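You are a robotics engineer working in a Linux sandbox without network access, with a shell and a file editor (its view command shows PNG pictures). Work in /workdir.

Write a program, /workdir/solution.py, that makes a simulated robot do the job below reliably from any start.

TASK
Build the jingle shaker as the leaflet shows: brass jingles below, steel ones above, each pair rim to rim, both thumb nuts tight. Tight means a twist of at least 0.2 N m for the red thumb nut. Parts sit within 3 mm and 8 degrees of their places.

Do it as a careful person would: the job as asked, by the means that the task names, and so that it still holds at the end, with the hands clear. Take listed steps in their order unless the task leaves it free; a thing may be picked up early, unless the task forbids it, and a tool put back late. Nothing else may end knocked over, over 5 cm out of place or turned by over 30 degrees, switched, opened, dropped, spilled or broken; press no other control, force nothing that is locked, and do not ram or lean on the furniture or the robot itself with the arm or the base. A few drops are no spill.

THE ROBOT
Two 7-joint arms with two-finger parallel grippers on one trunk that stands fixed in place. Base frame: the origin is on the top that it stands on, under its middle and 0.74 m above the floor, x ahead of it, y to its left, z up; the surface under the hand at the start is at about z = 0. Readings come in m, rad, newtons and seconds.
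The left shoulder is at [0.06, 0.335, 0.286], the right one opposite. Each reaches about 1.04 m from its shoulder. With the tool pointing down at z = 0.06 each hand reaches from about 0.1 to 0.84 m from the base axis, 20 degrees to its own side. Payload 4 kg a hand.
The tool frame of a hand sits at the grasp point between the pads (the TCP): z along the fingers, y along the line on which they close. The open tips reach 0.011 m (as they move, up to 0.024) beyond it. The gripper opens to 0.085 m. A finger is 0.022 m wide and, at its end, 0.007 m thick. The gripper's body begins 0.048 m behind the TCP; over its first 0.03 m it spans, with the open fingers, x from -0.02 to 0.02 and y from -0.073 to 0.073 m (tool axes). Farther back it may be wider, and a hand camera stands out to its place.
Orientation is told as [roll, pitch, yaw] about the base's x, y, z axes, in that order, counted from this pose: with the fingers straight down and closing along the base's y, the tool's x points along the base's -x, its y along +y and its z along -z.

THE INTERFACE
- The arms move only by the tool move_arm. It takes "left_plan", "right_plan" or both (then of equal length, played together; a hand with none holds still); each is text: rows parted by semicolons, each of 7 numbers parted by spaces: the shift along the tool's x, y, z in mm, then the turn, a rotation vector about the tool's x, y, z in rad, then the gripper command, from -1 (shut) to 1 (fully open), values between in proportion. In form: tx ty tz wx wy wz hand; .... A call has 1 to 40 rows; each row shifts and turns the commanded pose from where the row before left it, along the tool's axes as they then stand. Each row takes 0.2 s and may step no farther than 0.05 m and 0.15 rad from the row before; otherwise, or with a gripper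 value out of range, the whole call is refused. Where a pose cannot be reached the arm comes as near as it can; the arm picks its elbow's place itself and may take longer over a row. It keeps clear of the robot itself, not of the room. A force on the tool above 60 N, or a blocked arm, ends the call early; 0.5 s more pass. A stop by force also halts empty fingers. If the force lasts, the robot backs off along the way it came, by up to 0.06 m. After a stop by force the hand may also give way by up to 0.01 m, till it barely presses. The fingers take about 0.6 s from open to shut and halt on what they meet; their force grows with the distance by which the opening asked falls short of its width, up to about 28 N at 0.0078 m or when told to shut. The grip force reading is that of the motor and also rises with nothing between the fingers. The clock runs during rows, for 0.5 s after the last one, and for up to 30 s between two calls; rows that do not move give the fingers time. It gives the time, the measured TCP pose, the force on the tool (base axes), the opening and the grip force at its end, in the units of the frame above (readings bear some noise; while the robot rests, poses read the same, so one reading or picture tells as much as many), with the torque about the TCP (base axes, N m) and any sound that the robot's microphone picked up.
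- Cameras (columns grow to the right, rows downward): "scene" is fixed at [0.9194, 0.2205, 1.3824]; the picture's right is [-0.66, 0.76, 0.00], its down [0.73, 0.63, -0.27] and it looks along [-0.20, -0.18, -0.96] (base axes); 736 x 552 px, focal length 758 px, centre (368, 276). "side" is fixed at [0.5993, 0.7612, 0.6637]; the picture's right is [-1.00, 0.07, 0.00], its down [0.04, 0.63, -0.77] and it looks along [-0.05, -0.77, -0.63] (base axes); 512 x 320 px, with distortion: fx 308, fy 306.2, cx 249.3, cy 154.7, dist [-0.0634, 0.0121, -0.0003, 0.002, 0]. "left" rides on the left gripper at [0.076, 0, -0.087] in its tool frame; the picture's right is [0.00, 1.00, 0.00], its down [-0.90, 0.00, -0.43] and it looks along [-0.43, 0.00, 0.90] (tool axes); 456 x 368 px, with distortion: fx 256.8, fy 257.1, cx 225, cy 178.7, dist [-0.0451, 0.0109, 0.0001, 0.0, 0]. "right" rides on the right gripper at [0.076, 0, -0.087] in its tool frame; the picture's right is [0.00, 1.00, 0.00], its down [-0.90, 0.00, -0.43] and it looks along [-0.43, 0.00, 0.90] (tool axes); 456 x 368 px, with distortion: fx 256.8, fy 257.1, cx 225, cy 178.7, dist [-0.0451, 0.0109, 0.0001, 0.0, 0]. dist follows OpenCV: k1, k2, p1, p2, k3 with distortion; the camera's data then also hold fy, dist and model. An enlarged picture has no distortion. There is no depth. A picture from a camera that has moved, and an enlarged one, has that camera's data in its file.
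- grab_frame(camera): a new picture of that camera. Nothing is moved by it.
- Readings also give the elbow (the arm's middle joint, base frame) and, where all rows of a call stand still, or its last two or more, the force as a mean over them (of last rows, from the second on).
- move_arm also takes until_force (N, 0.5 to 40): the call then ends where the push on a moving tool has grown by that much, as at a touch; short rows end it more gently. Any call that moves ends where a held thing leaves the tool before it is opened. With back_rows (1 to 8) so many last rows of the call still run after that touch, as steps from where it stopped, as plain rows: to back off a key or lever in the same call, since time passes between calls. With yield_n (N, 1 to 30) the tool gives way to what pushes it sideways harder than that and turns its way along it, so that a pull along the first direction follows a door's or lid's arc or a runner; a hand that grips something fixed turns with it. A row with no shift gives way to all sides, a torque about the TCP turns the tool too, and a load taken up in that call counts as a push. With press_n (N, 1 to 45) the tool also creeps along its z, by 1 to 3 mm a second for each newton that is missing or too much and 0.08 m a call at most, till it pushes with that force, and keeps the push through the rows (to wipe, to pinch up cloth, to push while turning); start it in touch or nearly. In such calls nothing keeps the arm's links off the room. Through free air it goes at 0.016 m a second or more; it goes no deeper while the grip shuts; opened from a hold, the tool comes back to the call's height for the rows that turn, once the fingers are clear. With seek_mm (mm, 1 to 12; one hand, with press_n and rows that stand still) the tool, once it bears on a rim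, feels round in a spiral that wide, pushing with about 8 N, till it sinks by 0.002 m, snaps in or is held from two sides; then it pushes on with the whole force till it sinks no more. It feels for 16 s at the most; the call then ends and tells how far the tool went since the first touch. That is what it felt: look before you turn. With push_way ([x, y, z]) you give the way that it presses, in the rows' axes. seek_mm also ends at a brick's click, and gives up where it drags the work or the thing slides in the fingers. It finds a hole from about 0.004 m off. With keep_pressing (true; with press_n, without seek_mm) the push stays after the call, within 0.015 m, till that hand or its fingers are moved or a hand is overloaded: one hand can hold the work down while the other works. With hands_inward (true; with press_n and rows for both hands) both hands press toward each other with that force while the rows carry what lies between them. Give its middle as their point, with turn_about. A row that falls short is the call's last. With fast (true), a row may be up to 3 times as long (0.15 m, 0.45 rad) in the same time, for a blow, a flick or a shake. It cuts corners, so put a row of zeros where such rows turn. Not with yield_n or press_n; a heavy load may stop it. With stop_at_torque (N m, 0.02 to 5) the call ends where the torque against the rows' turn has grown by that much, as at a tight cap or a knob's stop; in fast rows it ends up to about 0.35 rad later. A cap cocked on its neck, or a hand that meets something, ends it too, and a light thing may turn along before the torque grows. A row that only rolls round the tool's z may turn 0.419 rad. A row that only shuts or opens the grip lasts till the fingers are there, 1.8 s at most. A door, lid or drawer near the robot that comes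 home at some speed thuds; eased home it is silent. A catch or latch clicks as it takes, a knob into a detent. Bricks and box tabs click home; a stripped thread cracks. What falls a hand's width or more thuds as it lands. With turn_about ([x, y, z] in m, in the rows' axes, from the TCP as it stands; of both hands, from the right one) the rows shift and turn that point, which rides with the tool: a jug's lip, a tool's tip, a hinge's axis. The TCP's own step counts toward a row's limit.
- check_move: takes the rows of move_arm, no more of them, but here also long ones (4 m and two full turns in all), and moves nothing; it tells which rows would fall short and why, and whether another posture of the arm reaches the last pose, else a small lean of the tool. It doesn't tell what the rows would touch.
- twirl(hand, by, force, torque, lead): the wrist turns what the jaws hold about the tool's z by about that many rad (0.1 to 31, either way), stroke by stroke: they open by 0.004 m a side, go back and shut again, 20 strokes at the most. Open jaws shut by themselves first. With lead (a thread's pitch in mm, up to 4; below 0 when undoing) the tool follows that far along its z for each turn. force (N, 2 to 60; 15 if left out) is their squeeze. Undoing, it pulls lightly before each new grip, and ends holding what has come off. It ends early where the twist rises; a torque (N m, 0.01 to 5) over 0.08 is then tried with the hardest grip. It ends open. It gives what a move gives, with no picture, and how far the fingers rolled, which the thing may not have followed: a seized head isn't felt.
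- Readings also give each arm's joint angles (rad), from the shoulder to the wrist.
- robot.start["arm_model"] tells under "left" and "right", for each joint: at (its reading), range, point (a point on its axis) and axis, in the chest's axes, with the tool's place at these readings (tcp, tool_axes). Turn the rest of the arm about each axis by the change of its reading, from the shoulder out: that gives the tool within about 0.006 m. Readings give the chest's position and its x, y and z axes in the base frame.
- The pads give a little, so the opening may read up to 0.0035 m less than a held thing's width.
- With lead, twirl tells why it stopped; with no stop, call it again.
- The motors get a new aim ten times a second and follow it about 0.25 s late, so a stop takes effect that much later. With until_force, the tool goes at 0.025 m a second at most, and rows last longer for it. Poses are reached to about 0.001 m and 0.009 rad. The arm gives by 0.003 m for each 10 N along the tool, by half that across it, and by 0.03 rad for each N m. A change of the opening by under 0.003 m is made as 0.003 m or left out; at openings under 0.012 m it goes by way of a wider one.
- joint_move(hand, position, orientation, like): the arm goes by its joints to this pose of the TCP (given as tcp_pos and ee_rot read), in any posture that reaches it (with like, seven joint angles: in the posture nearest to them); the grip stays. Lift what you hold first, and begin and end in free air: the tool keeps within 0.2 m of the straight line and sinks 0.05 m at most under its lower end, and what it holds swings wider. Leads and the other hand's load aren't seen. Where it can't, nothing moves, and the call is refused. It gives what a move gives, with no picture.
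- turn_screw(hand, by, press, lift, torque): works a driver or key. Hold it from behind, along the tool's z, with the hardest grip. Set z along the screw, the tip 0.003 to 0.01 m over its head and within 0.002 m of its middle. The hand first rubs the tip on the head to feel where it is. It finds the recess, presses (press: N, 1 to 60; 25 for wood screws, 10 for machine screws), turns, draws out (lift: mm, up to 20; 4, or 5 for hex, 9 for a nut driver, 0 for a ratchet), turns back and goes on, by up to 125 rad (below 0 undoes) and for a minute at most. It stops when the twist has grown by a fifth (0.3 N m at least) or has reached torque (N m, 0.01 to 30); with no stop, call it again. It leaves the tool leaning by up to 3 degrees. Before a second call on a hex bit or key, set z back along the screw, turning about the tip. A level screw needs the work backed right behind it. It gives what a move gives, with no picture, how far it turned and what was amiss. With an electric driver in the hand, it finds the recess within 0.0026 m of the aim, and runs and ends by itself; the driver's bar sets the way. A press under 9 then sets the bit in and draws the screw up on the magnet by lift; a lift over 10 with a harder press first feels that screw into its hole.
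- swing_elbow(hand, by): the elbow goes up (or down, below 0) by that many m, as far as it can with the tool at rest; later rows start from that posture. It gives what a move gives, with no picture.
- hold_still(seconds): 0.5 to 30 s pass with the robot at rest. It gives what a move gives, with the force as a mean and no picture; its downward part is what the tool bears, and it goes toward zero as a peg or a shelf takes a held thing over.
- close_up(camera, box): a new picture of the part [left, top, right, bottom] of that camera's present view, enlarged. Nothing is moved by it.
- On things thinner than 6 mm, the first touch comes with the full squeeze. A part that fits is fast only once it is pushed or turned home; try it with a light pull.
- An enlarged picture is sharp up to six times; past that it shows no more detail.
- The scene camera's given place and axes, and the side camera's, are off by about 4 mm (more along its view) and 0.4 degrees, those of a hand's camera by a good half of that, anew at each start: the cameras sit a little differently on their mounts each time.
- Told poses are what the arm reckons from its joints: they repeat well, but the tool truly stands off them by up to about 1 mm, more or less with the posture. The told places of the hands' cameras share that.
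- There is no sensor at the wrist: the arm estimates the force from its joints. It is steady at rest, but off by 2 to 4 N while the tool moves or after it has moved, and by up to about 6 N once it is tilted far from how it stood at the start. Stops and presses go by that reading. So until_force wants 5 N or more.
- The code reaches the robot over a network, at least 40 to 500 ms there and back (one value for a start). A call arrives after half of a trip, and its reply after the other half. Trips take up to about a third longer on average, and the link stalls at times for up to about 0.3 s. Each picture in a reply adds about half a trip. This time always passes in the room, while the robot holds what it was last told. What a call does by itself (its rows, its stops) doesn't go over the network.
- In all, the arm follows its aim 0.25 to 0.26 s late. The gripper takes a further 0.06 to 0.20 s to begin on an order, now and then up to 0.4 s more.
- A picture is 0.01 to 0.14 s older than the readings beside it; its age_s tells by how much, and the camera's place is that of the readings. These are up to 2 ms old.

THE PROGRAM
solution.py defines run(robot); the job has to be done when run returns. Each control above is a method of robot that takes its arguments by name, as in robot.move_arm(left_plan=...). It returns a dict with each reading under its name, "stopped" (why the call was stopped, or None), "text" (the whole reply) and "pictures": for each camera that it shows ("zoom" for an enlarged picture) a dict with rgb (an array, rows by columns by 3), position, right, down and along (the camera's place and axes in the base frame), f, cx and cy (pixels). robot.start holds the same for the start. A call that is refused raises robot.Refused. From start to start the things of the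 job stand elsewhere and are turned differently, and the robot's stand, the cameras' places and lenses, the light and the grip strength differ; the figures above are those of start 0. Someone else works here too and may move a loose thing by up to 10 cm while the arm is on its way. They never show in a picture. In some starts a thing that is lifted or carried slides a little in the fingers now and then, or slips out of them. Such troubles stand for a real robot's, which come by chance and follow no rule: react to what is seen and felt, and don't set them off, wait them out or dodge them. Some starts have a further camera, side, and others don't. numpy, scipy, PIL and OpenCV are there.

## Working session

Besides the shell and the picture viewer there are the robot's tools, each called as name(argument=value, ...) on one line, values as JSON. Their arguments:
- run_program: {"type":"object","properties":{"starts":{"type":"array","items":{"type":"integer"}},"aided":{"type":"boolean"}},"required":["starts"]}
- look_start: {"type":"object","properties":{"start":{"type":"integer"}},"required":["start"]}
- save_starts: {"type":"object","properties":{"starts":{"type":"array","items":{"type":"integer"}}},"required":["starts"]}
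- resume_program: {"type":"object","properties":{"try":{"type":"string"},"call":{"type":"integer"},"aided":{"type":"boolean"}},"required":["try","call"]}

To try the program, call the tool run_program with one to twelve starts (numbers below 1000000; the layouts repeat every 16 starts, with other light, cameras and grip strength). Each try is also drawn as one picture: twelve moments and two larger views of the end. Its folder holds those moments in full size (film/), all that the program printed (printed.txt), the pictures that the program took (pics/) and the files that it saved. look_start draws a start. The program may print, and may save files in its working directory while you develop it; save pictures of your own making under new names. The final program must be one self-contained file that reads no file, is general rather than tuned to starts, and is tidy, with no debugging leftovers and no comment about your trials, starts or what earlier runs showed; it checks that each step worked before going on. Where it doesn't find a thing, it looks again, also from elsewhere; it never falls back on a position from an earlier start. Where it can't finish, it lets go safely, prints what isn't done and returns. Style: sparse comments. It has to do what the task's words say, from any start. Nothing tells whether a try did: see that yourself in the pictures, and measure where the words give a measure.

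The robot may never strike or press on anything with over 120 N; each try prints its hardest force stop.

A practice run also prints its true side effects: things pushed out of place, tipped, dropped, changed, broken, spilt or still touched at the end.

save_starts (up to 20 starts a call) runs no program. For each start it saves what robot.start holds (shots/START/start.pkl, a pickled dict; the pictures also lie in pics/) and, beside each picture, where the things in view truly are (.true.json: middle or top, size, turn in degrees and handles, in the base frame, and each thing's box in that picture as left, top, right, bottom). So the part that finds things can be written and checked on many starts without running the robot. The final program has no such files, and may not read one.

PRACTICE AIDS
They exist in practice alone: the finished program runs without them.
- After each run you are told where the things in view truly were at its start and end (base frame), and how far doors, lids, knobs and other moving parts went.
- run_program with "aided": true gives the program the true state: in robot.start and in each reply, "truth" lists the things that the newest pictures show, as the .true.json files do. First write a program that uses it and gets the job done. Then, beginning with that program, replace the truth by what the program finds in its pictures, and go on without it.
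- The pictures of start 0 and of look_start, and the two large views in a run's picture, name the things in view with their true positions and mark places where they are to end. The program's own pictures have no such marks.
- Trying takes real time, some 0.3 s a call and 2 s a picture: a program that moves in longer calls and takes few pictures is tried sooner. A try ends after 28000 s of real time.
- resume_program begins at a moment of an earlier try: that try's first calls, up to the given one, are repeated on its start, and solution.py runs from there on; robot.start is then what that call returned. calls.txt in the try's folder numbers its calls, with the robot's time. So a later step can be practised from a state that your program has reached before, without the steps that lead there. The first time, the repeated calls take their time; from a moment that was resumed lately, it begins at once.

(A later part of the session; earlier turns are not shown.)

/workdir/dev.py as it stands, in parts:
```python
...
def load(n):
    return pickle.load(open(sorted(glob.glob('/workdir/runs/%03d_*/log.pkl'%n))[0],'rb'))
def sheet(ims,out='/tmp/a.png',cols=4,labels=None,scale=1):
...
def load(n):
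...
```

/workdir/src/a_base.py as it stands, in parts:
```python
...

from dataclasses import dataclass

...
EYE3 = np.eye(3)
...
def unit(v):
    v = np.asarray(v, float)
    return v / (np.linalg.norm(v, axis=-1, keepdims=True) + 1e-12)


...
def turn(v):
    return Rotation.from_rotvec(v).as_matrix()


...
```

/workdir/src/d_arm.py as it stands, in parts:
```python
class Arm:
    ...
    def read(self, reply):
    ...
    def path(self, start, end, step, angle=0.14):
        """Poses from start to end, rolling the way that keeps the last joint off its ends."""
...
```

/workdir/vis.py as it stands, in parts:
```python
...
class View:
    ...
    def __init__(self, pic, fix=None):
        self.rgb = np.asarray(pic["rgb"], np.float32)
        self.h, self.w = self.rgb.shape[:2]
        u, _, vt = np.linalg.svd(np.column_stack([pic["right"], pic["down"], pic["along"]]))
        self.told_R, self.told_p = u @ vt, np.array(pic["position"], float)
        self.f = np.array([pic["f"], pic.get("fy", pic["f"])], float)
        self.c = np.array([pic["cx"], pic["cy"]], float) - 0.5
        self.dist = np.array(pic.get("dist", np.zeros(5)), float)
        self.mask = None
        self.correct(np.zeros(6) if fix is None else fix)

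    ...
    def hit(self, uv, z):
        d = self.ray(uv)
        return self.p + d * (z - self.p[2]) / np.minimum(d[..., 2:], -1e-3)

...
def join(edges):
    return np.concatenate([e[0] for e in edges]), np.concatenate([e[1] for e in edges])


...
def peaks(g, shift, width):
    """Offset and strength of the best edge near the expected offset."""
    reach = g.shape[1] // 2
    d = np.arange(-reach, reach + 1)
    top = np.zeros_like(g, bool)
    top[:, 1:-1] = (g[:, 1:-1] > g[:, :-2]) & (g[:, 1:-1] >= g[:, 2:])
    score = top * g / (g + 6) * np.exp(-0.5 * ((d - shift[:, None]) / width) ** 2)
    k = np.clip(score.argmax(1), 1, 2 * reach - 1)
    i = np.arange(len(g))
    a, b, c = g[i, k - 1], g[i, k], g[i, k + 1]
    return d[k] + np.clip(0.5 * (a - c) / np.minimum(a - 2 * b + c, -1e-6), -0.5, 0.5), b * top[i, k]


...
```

View /tmp/a.png

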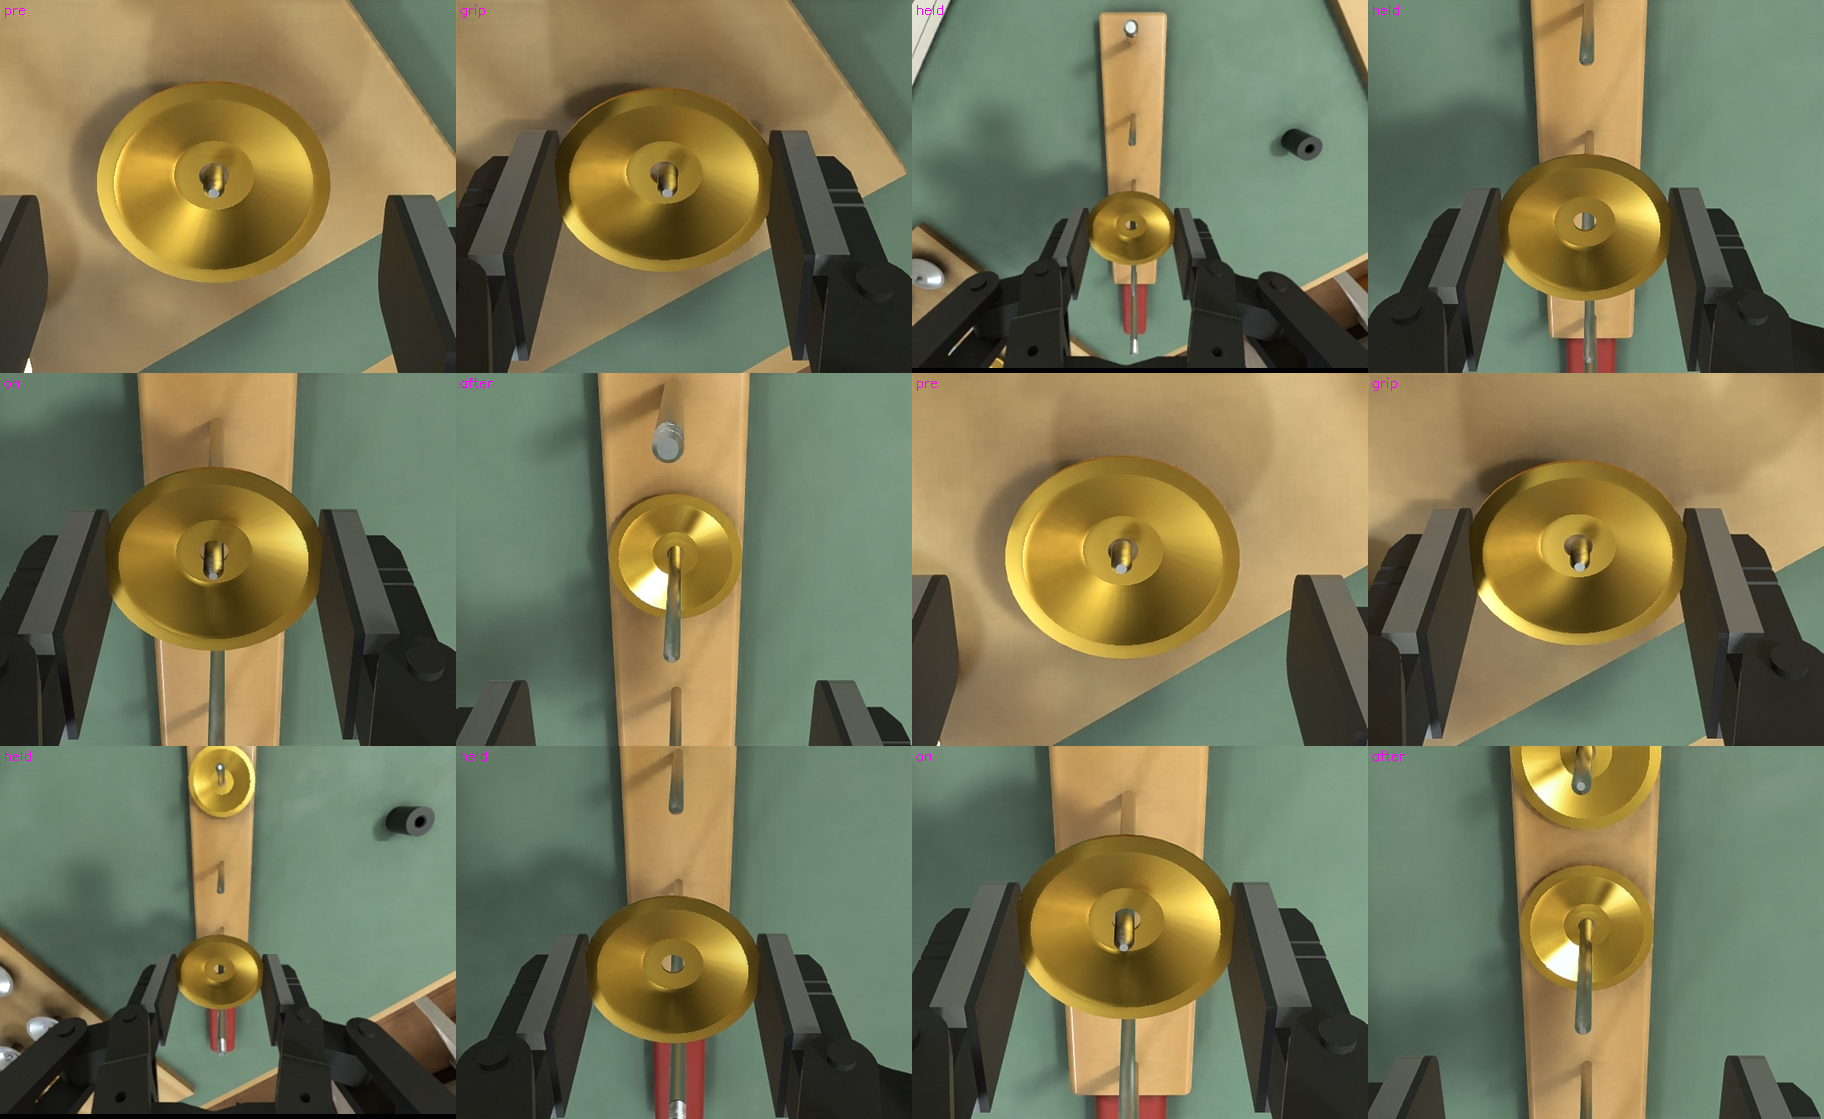

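View /tmp/b.png

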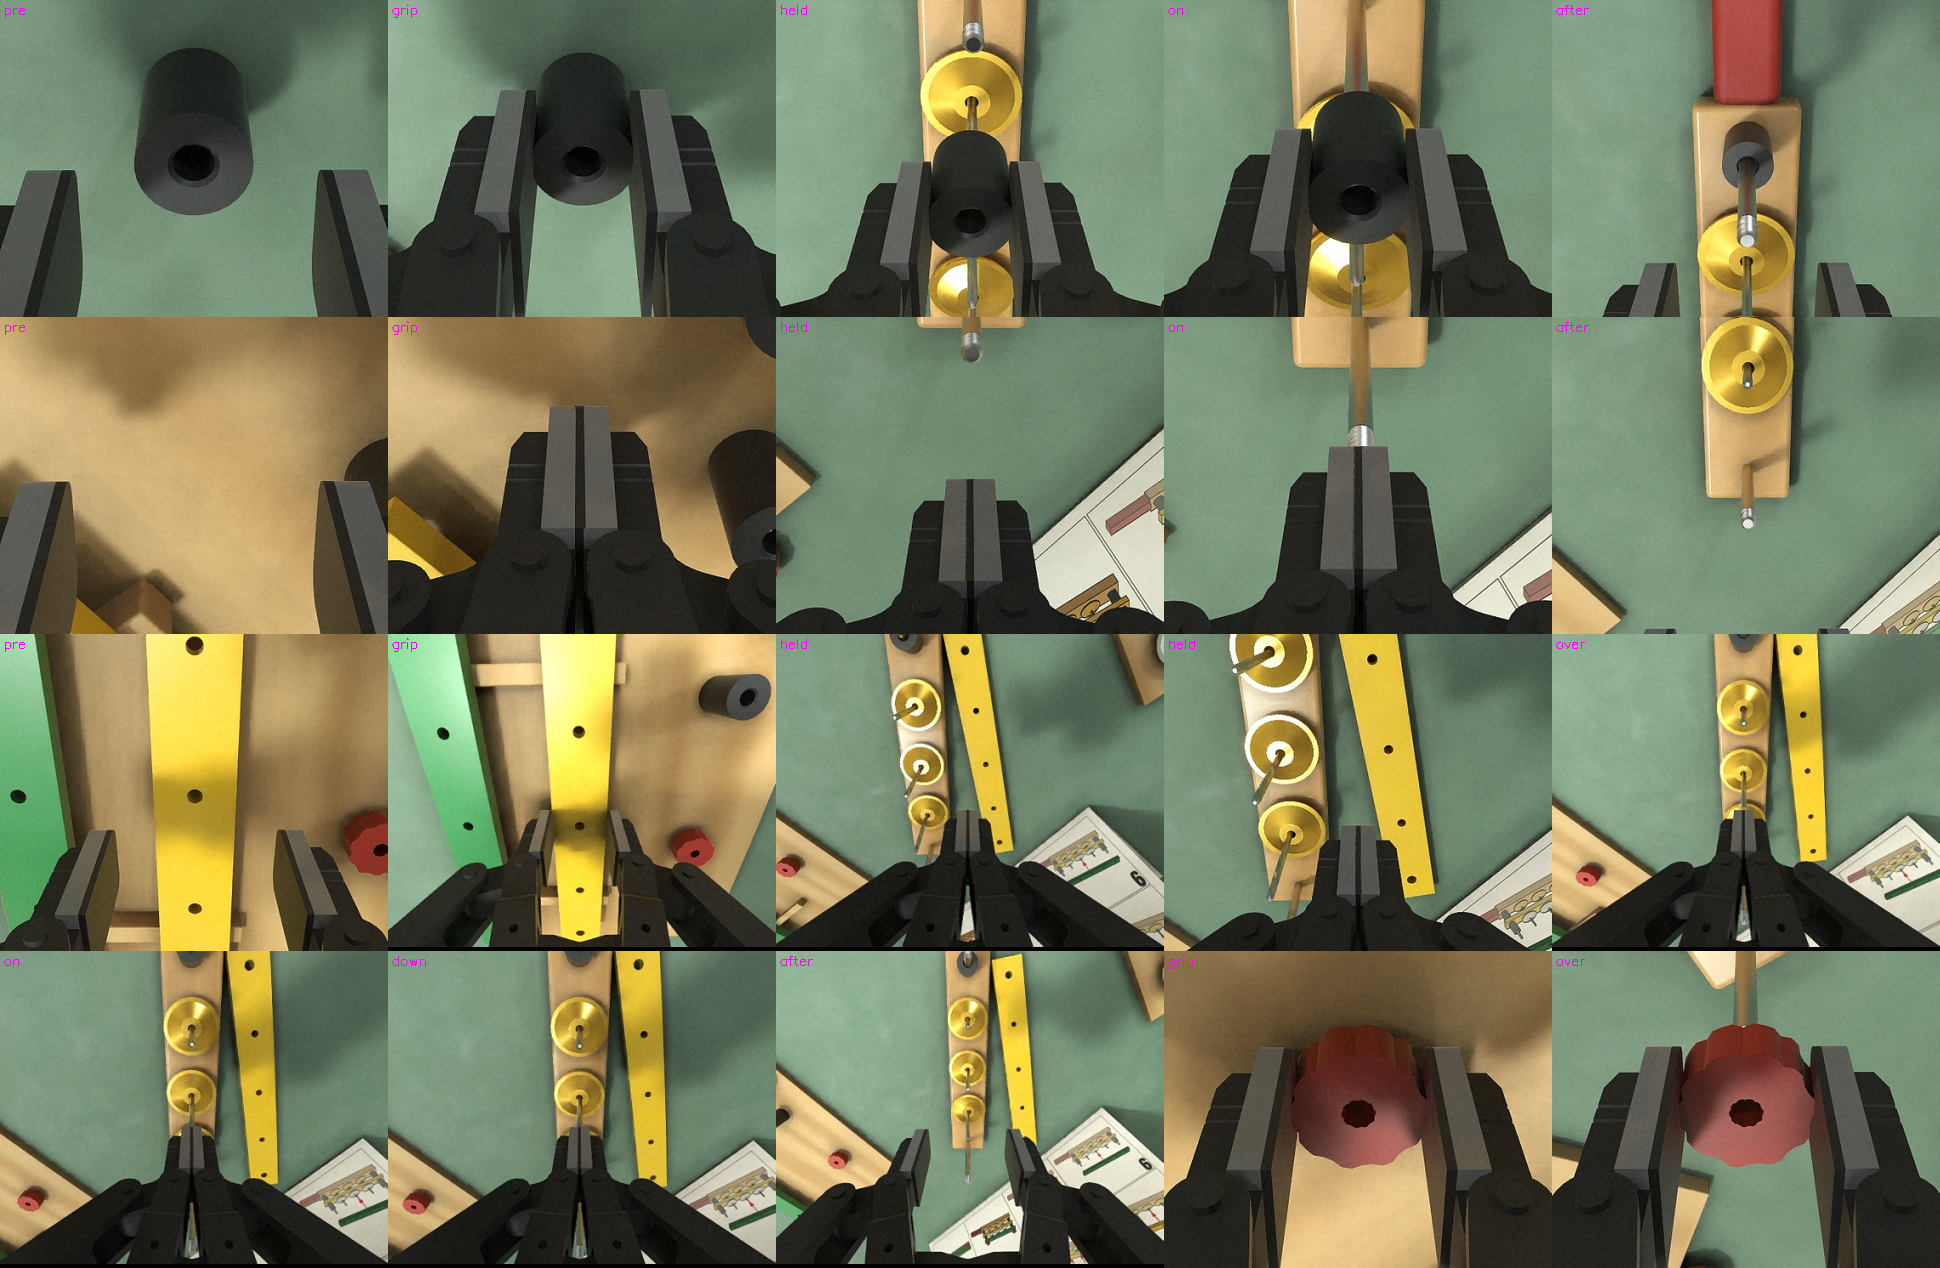

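```bash
cd /workdir && python -c "
from dev import *
ims=[]
for s in (0,1,2,3,4,5,6,7,8,9,10,11,12,13,14,15):
    d=pickle.load(open('shots/%d/start.pkl'%s,'rb'))
    print(s,d['left_tcp_pos'],d['left_ee_rot'],d['left_joint angles'],d['right_tcp_pos'],d['right_ee_rot'],d['right_joint angles'],d['right_elbow'])
    if 'side' in d['pictures']: ims.append(d['pictures']['side']['rgb'])
L=load(9); ims=[p['rgb'] for p in L if p['tag']=='side'][:2]+ims
sheet(ims[:9],cols=3,scale=1.2)
"; grep -m12 ' q ' runs/012_start0/printed.txt | cut -c1-220
```

```text
0 [0.4372, 0.1421, 0.2804] [0.0, 0.0, 0.002] [0.007, 0.365, -0.637, 1.576, 0.223, 1.276, 2.464] [0.436, -0.1456, 0.3145] [0.002, 0.002, 0.002] [-0.024, 0.339, -0.67, 1.501, 0.211, 1.375, 2.485] [0.1959, -0.3401, 0.684]
1 [0.4895, 0.2364, 0.272] [0.0, -0.002, 0.0] [-0.354, 0.478, -0.871, 1.532, 0.374, 1.306, 2.583] [0.4845, -0.2475, 0.3285] [0.002, -0.002, -0.001] [-0.513, 0.522, -1.168, 1.414, 0.478, 1.51, 2.508] [0.234, -0.438, 0.653]
2 [0.4325, 0.1545, 0.3655] [0.0, -0.002, -0.002] [0.042, 0.279, -0.546, 1.386, 0.145, 1.515, 2.564] [0.4316, -0.1594, 0.325] [0.0, -0.002, 0.0] [-0.077, 0.311, -0.691, 1.504, 0.199, 1.396, 2.515] [0.1841, -0.346, 0.6881]
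3 [0.4382, 0.1394, 0.2698] [0.0, 0.0, 0.0] [0.012, 0.38, -0.639, 1.593, 0.236, 1.246, 2.45] [0.4664, -0.2799, 0.259] [0.0, -0.002, -0.002] [-0.702, 0.696, -1.428, 1.653, 0.698, 1.415, 2.328] [0.2551, -0.5089, 0.6129]
4 [0.4479, 0.1039, 0.3179] [0.0, 0.0, -0.002] [0.227, 0.374, -0.442, 1.398, 0.159, 1.403, 2.473] [0.4758, -0.263, 0.3236] [0.002, -0.002, -0.002] [-0.613, 0.564, -1.306, 1.461, 0.543, 1.522, 2.464] [0.2341, -0.465, 0.6449]
5 [0.4419, 0.1277, 0.3232] [0.0, 0.0, 0.0] [0.024, 0.37, -0.674, 1.435, 0.23, 1.417, 2.44] [0.4891, -0.2367, 0.2433] [0.0, 0.0, 0.0] [-0.346, 0.503, -0.85, 1.595, 0.394, 1.225, 2.564] [0.2441, -0.4042, 0.6569]
6 [0.5141, 0.1743, 0.2443] [0.0, -0.003, 0.0] [-0.168, 0.593, -0.836, 1.452, 0.447, 1.292, 2.435] [0.3731, -0.2691, 0.339] [0.0, 0.0, 0.0] [2.073, -0.536, 1.278, 1.759, 0.511, 1.553, 2.292] [0.1701, -0.5091, 0.6508]
7 [0.4339, 0.1529, 0.3234] [0.0, -0.002, 0.0] [0.04, 0.298, -0.545, 1.497, 0.155, 1.388, 2.548] [0.4829, -0.2495, 0.2768] [0.0, -0.002, 0.0] [-0.538, 0.583, -1.196, 1.546, 0.55, 1.388, 2.438] [0.25, -0.4539, 0.64]
8 [0.4281, 0.1669, 0.2764] [0.0, 0.002, 0.0] [-0.04, 0.318, -0.606, 1.642, 0.188, 1.243, 2.538] [0.4281, -0.1689, 0.3046] [0.0, 0.0, -0.002] [-0.166, 0.326, -0.784, 1.578, 0.236, 1.335, 2.494] [0.187, -0.3591, 0.6859]
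9 [0.4969, 0.2215, 0.263] [0.0, -0.002, 0.0] [-0.384, 0.574, -1.031, 1.515, 0.501, 1.337, 2.449] [0.4346, -0.1504, 0.3304] [0.0, 0.0, 0.0] [-0.044, 0.325, -0.684, 1.47, 0.206, 1.421, 2.496] [0.1901, -0.3428, 0.686]
10 [0.4069, 0.2141, 0.2834] [0.0, -0.002, 0.0] [-0.127, 0.208, -0.541, 1.738, 0.113, 1.227, 2.7] [0.4354, -0.1461, 0.2944] [-0.002, 0.0, 0.0] [-0.037, 0.356, -0.688, 1.552, 0.23, 1.318, 2.463] [0.2032, -0.342, 0.6819]
11 [0.4248, 0.1752, 0.3137] [0.001, 0.0, -0.003] [-0.183, 0.304, -0.78, 1.571, 0.216, 1.358, 2.524] [0.5062, -0.302, 0.2799] [0.0, 0.0, -0.001] [-0.588, 0.571, -1.082, 1.485, 0.506, 1.389, 2.621] [0.2401, -0.4611, 0.643]
12 [0.4523, 0.0836, 0.3014] [0.0, 0.0, 0.0] [0.319, 0.407, -0.365, 1.393, 0.145, 1.37, 2.456] [0.4715, -0.2701, 0.3344] [0.0, 0.0, -0.002] [-0.635, 0.532, -1.293, 1.449, 0.511, 1.538, 2.505] [0.2221, -0.4619, 0.6512]
13 [0.4378, 0.1401, 0.3225] [0.0, 0.0, 0.002] [-0.017, 0.349, -0.684, 1.466, 0.22, 1.405, 2.466] [0.4866, -0.2423, 0.3051] [0.0, -0.002, 0.0] [-0.489, 0.538, -1.136, 1.464, 0.487, 1.447, 2.491] [0.2418, -0.4371, 0.65]
14 [0.4347, 0.1502, 0.3477] [0.0, 0.0, 0.0] [0.031, 0.298, -0.572, 1.424, 0.161, 1.466, 2.539] [0.441, -0.1301, 0.3049] [0.0, 0.0, 0.0] [-0.016, 0.387, -0.726, 1.487, 0.26, 1.367, 2.416] [0.2149, -0.339, 0.677]
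15 [0.4462, 0.1126, 0.2499] [-0.002, -0.002, 0.002] [0.106, 0.435, -0.592, 1.574, 0.255, 1.208, 2.395] [0.4674, -0.2779, 0.3026] [0.0, -0.002, 0.0] [-0.698, 0.634, -1.431, 1.548, 0.628, 1.506, 2.395] [0.2401, -0.4951, 0.6289]
    l 5.3 [0.3306 0.4007 0.3612] e [0.6 0.7 1.2] [0 0 2] F [0.1 0.7 1.2] Tz 0.02 w 0.0851 0.1 q [-0.4 -0.1 -0.1  1.8 -0.   1.5  0.3] ey 0.32  
    l 8.0 [0.6517 0.4666 0.3862] e [-148.3  -33.4  -13.8] [ 2  2 -1] F [-0.9  0.9  2.1] Tz -0.1 w 0.0851 0.0 q [-0.2  0.9 -0.1  0.2  0.1  2.1  0.2] ey 0.41  
    l 11.9 [0.3298 0.4002 0.36  ] e [-0.2  0.2  0. ] [ 0 -2 -1] F [ 1.9  2.3 -0.7] Tz -0.04 w 0.0851 0.0 q [-0.3 -0.1 -0.   1.8 -0.   1.5  0.3] ey 0.33  
    r 16.0 [ 0.4625 -0.2756  0.0998] e [-0.3 -0.8  0.3] [-2  1 -1] F [-0.1  1.6  0.5] Tz -0.04 w 0.056 0.0 q [ 0.1  0.5 -0.1  1.9  0.1  0.7  0.7] ey -0.32  
    r 17.6 [ 0.4629 -0.2748  0.0382] e [0.1 0.  1. ] [-4  0  3] F [2.4 0.5 0.2] Tz 0.04 w 0.056 0.1 q [ 0.1  0.6 -0.1  2.   0.1  0.5  0.7] ey -0.31  
    r 18.7 [ 0.4631 -0.2748  0.0384] e [0.3 0.  1.2] [-3  0  3] F [2.4 0.3 0.3] Tz 0.04 w 0.056 0.2 q [ 0.1  0.6 -0.1  2.   0.1  0.5  0.7] ey -0.31  
    r 19.7 [ 0.4628 -0.2749  0.0371] e [ 0.  -0.1 -0.1] [-3  0  3] F [1.7 0.6 1.5] Tz 0.05 w 0.056 0.0 q [ 0.1  0.7 -0.1  2.   0.1  0.5  0.7] ey -0.31  
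    r 21.2 [ 0.4628 -0.2748  0.0372] e [0. 0. 0.] [-2  0  2] F [1.7 0.9 1.6] Tz 0.04 w 0.0437 27.2 q [ 0.1  0.6 -0.1  2.   0.1  0.5  0.7] ey -0.31  
    r 23.3 [ 0.4634 -0.2746  0.0678] e [0.6 0.2 0.6] [-2  0  2] F [ 0.2  0.3 -1.7] Tz -0.15 w 0.0437 27.6 q [ 0.1  0.6 -0.1  2.   0.1  0.6  0.7] ey -0.31  
    r 24.7 [ 0.5004 -0.1398  0.0604] e [0.4 0.2 0.4] [-2  0  0] F [ 1.5  0.2 -0.6] Tz 0.08 w 0.0437 28.2 q [ 0.4  0.7 -0.   1.7  0.   0.7  0.5] ey -0.23  
    r 26.0 [ 0.5002 -0.1401  0.0228] e [ 0.2 -0.1  0.1] [-1 -2  3] F [2.1 1.6 1.2] Tz -0.11 w 0.0437 27.5 q [ 0.4  0.8 -0.   1.7  0.   0.6  0.5] ey -0.22  
    r 27.4 [ 0.5001 -0.1402  0.0227] e [ 0.  -0.2 -0. ] [0 0 2] F [2.1 1.6 1.2] Tz -0.1 w 0.0504 0.1 q [ 0.4  0.8 -0.   1.7  0.   0.6  0.5] ey -0.22  
```

View /tmp/a.png

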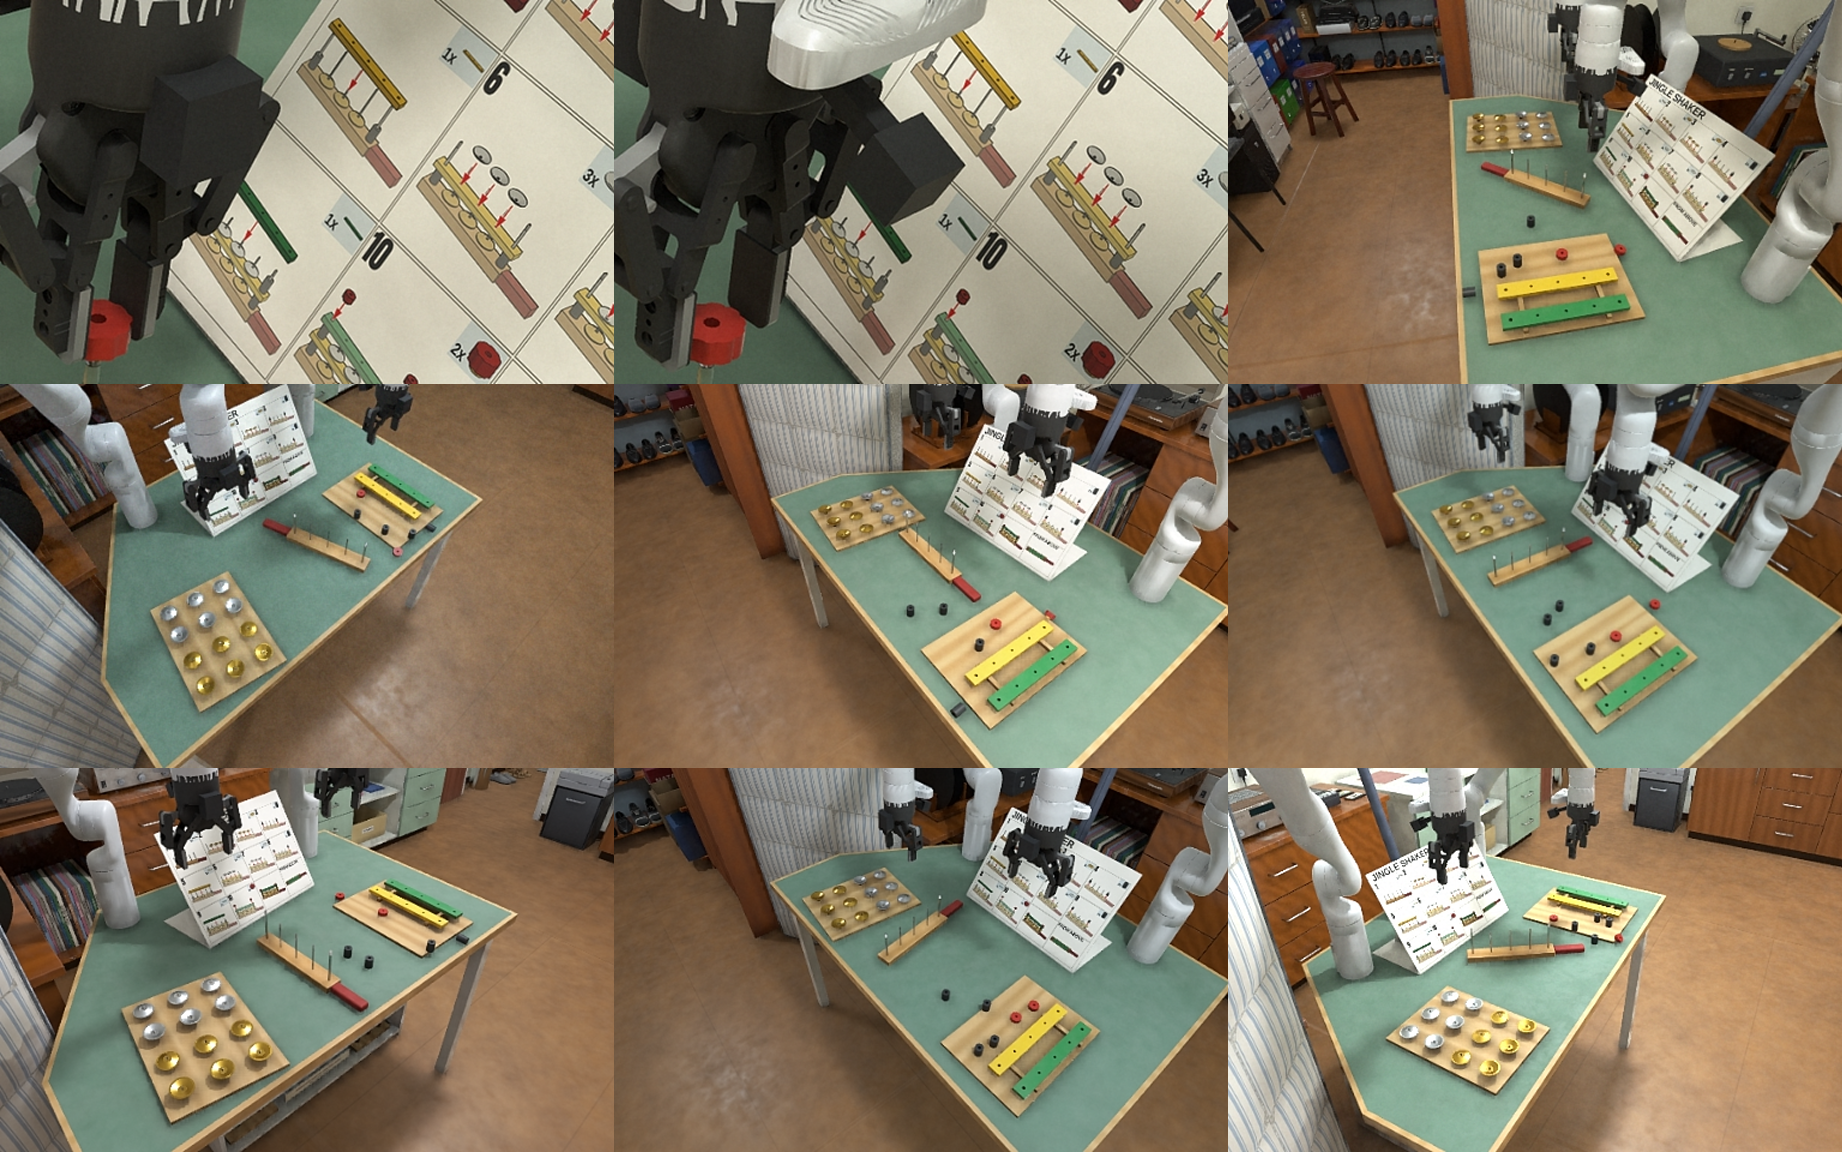

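```bash
cd /workdir && cat > src/b_view.py <<'EOF'
class View:
    """A picture with its camera; `mount` is the camera's mounting error in its own axes."""

    def __init__(self, picture, mount=np.zeros(6)):
        self.rgb = np.asarray(picture["rgb"], np.float32)
        self.h, self.w = self.rgb.shape[:2]
        u, _, vt = np.linalg.svd(np.column_stack([picture["right"], picture["down"], picture["along"]]))
        self.told_p, self.told_R = np.array(picture["position"], float), u @ vt
        self.f = np.array([picture["f"], picture.get("fy", picture["f"])], float)
        self.c = np.array([picture["cx"], picture["cy"]], float) - 0.5
        self.dist = np.array(picture.get("dist", np.zeros(5)), float)
        self.hidden = np.zeros((self.h, self.w), np.float32)
        self.remount(mount)

    def remount(self, mount):
        self.mount = np.array(mount, float)
        self.p = self.told_p + self.told_R @ mount[:3]
        self.R = self.told_R @ turn(mount[3:])

    def bend(self, q):
        if not self.dist.any():
            return q
        k1, k2, p1, p2, k3 = self.dist
        x, y = q[..., 0], q[..., 1]
        r = np.minimum(x * x + y * y, 2.0)
        k = 1 + r * (k1 + r * (k2 + r * k3))
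        return np.stack([x * k + 2 * p1 * x * y + p2 * (r + 2 * x * x),
                         y * k + 2 * p2 * x * y + p1 * (r + 2 * y * y)], -1)

    def px(self, points):
        q = (np.asarray(points, float) - self.p) @ self.R
        return self.bend(q[..., :2] / np.maximum(q[..., 2:], 1e-3)) * self.f + self.c

    def slopes(self, points):
        """Pixels moved per metre along each base axis, for each point."""
        return np.stack([self.px(points + 1e-5 * e) - self.px(points) for e in EYE3], -1) * 1e5

    def scale(self, point):
        return self.f[0] / max((point - self.p) @ self.R[:, 2], 1e-3)

    def slide(self, point, z):
        """Where the line of sight through a point is at height z."""
        return self.p + (point - self.p) * (z - self.p[2]) / (point[2] - self.p[2])

    def sample(self, image, uv):
        flat = np.clip(uv, -1e4, 1e4).astype(np.float32).reshape(-1, 2)
        n = len(flat)
        flat = np.concatenate([flat, np.zeros((-n % 1024 or 1024, 2), np.float32)]).reshape(-1, 1024, 2)
        out = cv2.remap(image, flat, None, cv2.INTER_LINEAR, borderMode=cv2.BORDER_REPLICATE)
        return out.reshape(-1, *image.shape[2:])[:n].reshape(*uv.shape[:-1], *image.shape[2:])

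    def shows(self, uv):
        inside = ((uv >= 2) & (uv <= [self.w - 3, self.h - 3])).all(-1)
        return inside & (self.sample(self.hidden, uv) < 0.5)

    def without(self, clouds):
        """The same view with the hull of each cloud of points masked out."""
        view = copy.copy(self)
        view.hidden = self.hidden.copy()
        for cloud in clouds:
            ahead = cloud[(cloud - self.p) @ self.R[:, 2] > 0.02]
            if len(ahead) > 2:
                hull = cv2.convexHull(np.clip(np.rint(self.px(ahead)), -2e4, 2e4).astype(np.int32))
                cv2.fillConvexPoly(view.hidden, hull, 1.0)
        return view

    @functools.cached_property
    def edge_maps(self):
        """Edge strength for eight directions of the edge's normal."""
        smooth = cv2.GaussianBlur(self.rgb, (0, 0), 1.0)
        gx, gy = (cv2.Sobel(smooth, -1, *d, ksize=1) / 2 for d in ((1, 0), (0, 1)))
        raw = [contrast(gx * np.cos(a) + gy * np.sin(a), smooth) for a in np.arange(8, dtype=np.float32) * np.pi / 8]
        maps = [np.maximum(raw[k] - raw[k - 4] - 0.3, 0) for k in range(8)]
        maps = [cv2.GaussianBlur(m / (m + 2.0), (0, 0), 1.2) for m in maps]
        return np.array([m - 0.5 * cv2.blur(m, (15, 15)) for m in maps], np.float32)


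def contrast(gradient, colour):
    shade = gradient.mean(-1, keepdims=True)
    return np.sqrt(shade[..., 0] ** 2 + 3 * ((gradient - shade) ** 2).sum(-1)) * 130 / (colour.mean(-1) + 40)


def project_edges(view, body):
    """A body's edge points that show in a view, with their pixels, slopes and normals."""
    points, tangents = body.edges(view.p)
    shown = view.shows(view.px(points))
    points, slopes = points[shown], view.slopes(points[shown])
    along = unit(np.einsum("nij,nj->ni", slopes, tangents[shown]))
    return points, view.px(points), slopes, along[:, ::-1] * [-1, 1]


def match(view, body, span, axes=EYE3):
    """The body shifted, along the first two axes, to where its edges lie best on the picture's."""
    _, uv, slopes, normals = project_edges(view, body)
    if len(uv) < 20:
        return body.placed(score=0.0)
    ticks = np.linspace(-span, span, 2 * int(min(span * view.scale(body.p) / 1.5, 32)) + 3)
    grid = np.stack(np.meshgrid(ticks, ticks), -1).reshape(-1, 2)
    at = np.rint(uv[..., None] + slopes @ axes[:, :2] @ grid.T).astype(np.int32)
    direction = np.rint(np.arctan2(normals[:, 1], normals[:, 0]) * 8 / np.pi).astype(int) % 8
    hits = view.edge_maps[direction[:, None], np.clip(at[:, 1], 0, view.h - 1), np.clip(at[:, 0], 0, view.w - 1)]
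    score = hits.mean(0) * (1 - 0.05 * (grid ** 2).sum(1) / span ** 2)
    return body.placed(body.p + axes[:, :2] @ grid[score.argmax()], score=float(score.max()))


def profiles(view, uv, normals, reach):
    """Edge strength along each normal, from -reach to reach pixels."""
    at = uv[:, None] + np.arange(-reach - 3, reach + 4)[None, :, None] * normals[:, None]
    along = (normals[:, ::-1] * [-1, 1])[:, None]
    colour = sum(view.sample(view.rgb, at + k * along) for k in (-2, -1, 0, 1, 2)) / 5
    gradient = ndimage.gaussian_filter1d(colour, 0.9, axis=1, order=1, mode="nearest")
    return (contrast(gradient, colour) * view.shows(at))[:, 3:-3]


def peaks(strength, expected, width):
    """Offset and strength of the best edge near the expected offset."""
    reach = strength.shape[1] // 2
    offsets = np.arange(-reach, reach + 1)
    top = np.zeros_like(strength, bool)
    top[:, 1:-1] = (strength[:, 1:-1] > strength[:, :-2]) & (strength[:, 1:-1] >= strength[:, 2:])
    score = top * strength / (strength + 6) * np.exp(-0.5 * ((offsets - expected[:, None]) / width) ** 2)
    i, k = np.arange(len(strength)), np.clip(score.argmax(1), 1, 2 * reach - 1)
    a, b, c = strength[i, k - 1], strength[i, k], strength[i, k + 1]
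    return offsets[k] + np.clip(0.5 * (a - c) / np.minimum(a - 2 * b + c, -1e-6), -0.5, 0.5), b * top[i, k]


def refine(views, body, shift, spin, axes=EYE3, widths=(3.0, 2.0, 1.5), remount=False):
    """Robust fit of a body's edges, its score being the share that is met.

    `shift` and `spin` tell how well the pose is known along and about the axes; with `remount`
    the camera's mounting is fitted as well."""
    sigma = np.r_[shift * np.ones(3), spin * np.ones(3), remount * np.repeat([0.003, 0.005], 3)]
    x, fitted, mount = np.zeros(12), body, views[0].mount
    for width in widths:
        strength, J = [], []
        for view in views:
            points, uv, slopes, normals = project_edges(view, fitted)
            g = np.einsum("ni,nij->nj", normals, slopes)
            J.append(sigma * np.hstack([g @ axes, np.cross(points - fitted.p, g) @ axes,
                                        -g @ view.R, -np.cross(points - view.p, g) @ view.R]))
            strength.append(profiles(view, uv, normals, int(2.5 * width) + 3))
        strength, J, step = np.concatenate(strength), np.concatenate(J), np.zeros(12)
        if len(J) < 20:
            return body.placed(score=0.0)
        for _ in range(5):
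            d, g = peaks(strength, J @ step, width)
            w = g / (g + 4) * np.maximum(1 - ((d - J @ step) / (1.5 * width)) ** 2, 0) ** 2
            step = np.linalg.solve(J.T @ (J * w[:, None]) + np.eye(12), J.T @ (w * d) - x)
        x += step
        change = x * sigma
        met = np.exp(-0.5 * (d - J @ step) ** 2) * np.clip(g - 1, 0, 1.5) / 1.5
        fitted = body.placed(body.p + axes @ change[:3], turn(axes @ change[3:6]) @ body.R, float(met.mean()))
        if remount:
            for view in views:
                view.remount(mount + change[6:])
    return fitted
EOF
sed -i 's/^from dataclasses import dataclass/import copy\nimport functools\nimport itertools\nfrom dataclasses import dataclass/' src/a_base.py
cat > sol.py <<'EOF'
import glob,pickle
exec('\n\n\n'.join(open(f).read() for f in sorted(glob.glob('/workdir/src/[a-z]_*.py'))))
from dev import load,sheet,draw
FIX={k:np.array(v)/1e3 for k,v in dict(left=[0.13,-2.43,-0.98,0.37,-3.13,4.28],right=[3.1,0.34,1.03,3.06,-0.56,2.0]).items()}
EOF
cat > /tmp/n.py <<'EOF'
import sys; sys.path.insert(0,'/workdir')
from sol import *
L=load(9); print({k:v for k,v in L[0].items() if k!='rgb'})
L5=load(5)
ims=[]
from vis import View as V0
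for p,uv,z in ((L[0],(194,155),0.024),(L5[29],(228,252),0.024),(L5[39],(286,198),0.024)):
    v=View(p,FIX['left']); v0=V0(p,FIX['left']); 
    if p is L[0]: uv=(194/0.85,162/0.85)
    c=v0.hit(np.array(uv,float),z); print(c)
    t=np.arange(-400,400)*0.00005
    g=np.stack([*np.meshgrid(t,t),np.zeros((800,800))],-1)+c
    im=v.sample(v.rgb,v.px(g)); im=np.clip(im*1.5,0,255).astype(np.uint8)
    ims.append(im)
sheet(ims,cols=3,scale=0.8)
EOF
python /tmp/n.py
```

```text
{'position': array([0.4452, 0.1627, 0.1252]), 'right': array([-0.8433,  0.5374, -0.0013]), 'down': array([0.4853, 0.7625, 0.428 ]), 'along': array([ 0.2309,  0.3604, -0.9037]), 'f': 761.1, 'cx': 228.3, 'cy': 29.4, 'age_s': 0.021, 'tag': 'grip', 'hand': 'left', 'tcp': array([0.4857, 0.2253, 0.0376]), 'R': array([[-0.5386, -0.8426,  0.0001],
       [-0.8425,  0.5386, -0.0036],
       [ 0.003 , -0.002 , -1.    ]]), 'w': 0.0269, 'cp': array([0.4857, 0.2252, 0.0376]), 'yaw': np.float64(1.0006008993500004), 'zoom': 3}
[0.4855 0.2252 0.024 ]
[0.486 0.225 0.024]
[0.4855 0.2251 0.024 ]
```

View /tmp/a.png

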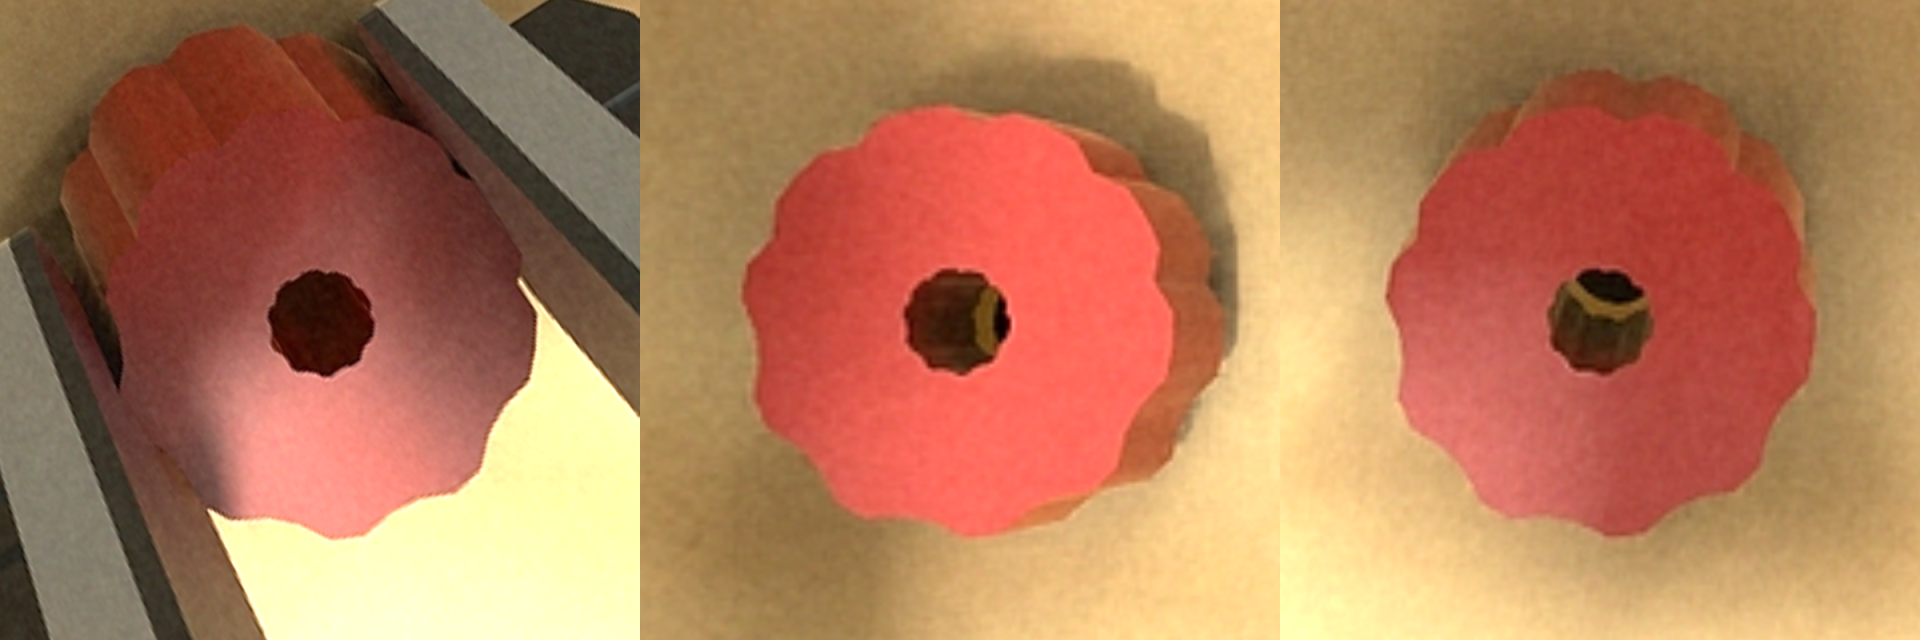

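```bash
cd /workdir && cat > /tmp/n.py <<'EOF'
import sys; sys.path.insert(0,'/workdir')
from sol import *
L5=load(5)
img=np.full((500,1440,3),255,np.uint8)
for j,(p,c) in enumerate(((L5[29],[0.486,0.225,0.024]),(L5[39],[0.4855,0.2251,0.024]))):
  v=View(p,FIX['left']); c=np.array(c)
  for it in range(2):
   for lo,hi in ((0.002,0.0045),(0.0115,0.0150)):
    th=np.arange(360)*np.pi/180; r=np.arange(lo,hi,0.00002)
    P=c+np.stack([np.cos(th),np.sin(th),0*th],-1)[:,None]*r[None,:,None]
    col=v.sample(v.rgb,v.px(P)); g=np.linalg.norm(ndimage.gaussian_filter1d(col,6,axis=1,order=1,mode='nearest'),axis=-1)
    R=r[g.argmax(1)]; F=np.fft.rfft(R)/180
    if it==0 and lo<0.01: c=c+[F[1].real,-F[1].imag,0]
    if it: 
        print(np.round(np.median(R)*1000,2),[(k,round(abs(F[k])*1000,2),round(np.angle(F[k]),2)) for k in np.argsort(-abs(F[1:]))[:6]+1])
        for k in range(360): cv2.circle(img,(4*k,int((250 if lo>0.01 else 420)-(R[k]-(0.012 if lo>0.01 else 0.003))*1e5)),1,(255*j,0,255*(1-j)),-1)
sheet([img],cols=1)
EOF
python /tmp/n.py
```

```text
3.26 [(np.int64(10), np.float64(0.1), np.float64(-1.58)), (np.int64(9), np.float64(0.04), np.float64(-1.1)), (np.int64(11), np.float64(0.03), np.float64(1.86)), (np.int64(7), np.float64(0.02), np.float64(0.73)), (np.int64(18), np.float64(0.02), np.float64(-0.64)), (np.int64(20), np.float64(0.02), np.float64(1.58))]
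13.42 [(np.int64(10), np.float64(0.38), np.float64(-1.66)), (np.int64(5), np.float64(0.17), np.float64(0.54)), (np.int64(3), np.float64(0.15), np.float64(2.95)), (np.int64(2), np.float64(0.14), np.float64(-2.59)), (np.int64(1), np.float64(0.14), np.float64(0.22)), (np.int64(6), np.float64(0.13), np.float64(-0.09))]
3.26 [(np.int64(10), np.float64(0.12), np.float64(-1.48)), (np.int64(9), np.float64(0.02), np.float64(-1.3)), (np.int64(7), np.float64(0.02), np.float64(-0.6)), (np.int64(11), np.float64(0.02), np.float64(1.94)), (np.int64(20), np.float64(0.02), np.float64(0.95)), (np.int64(3), np.float64(0.02), np.float64(0.69))]
13.33 [(np.int64(10), np.float64(0.42), np.float64(-1.58)), (np.int64(1), np.float64(0.27), np.float64(1.26)), (np.int64(9), np.float64(0.15), np.float64(-0.76)), (np.int64(3), np.float64(0.13), np.float64(0.99)), (np.int64(4), np.float64(0.12), np.float64(2.32)), (np.int64(20), np.float64(0.12), np.float64(0.47))]
```

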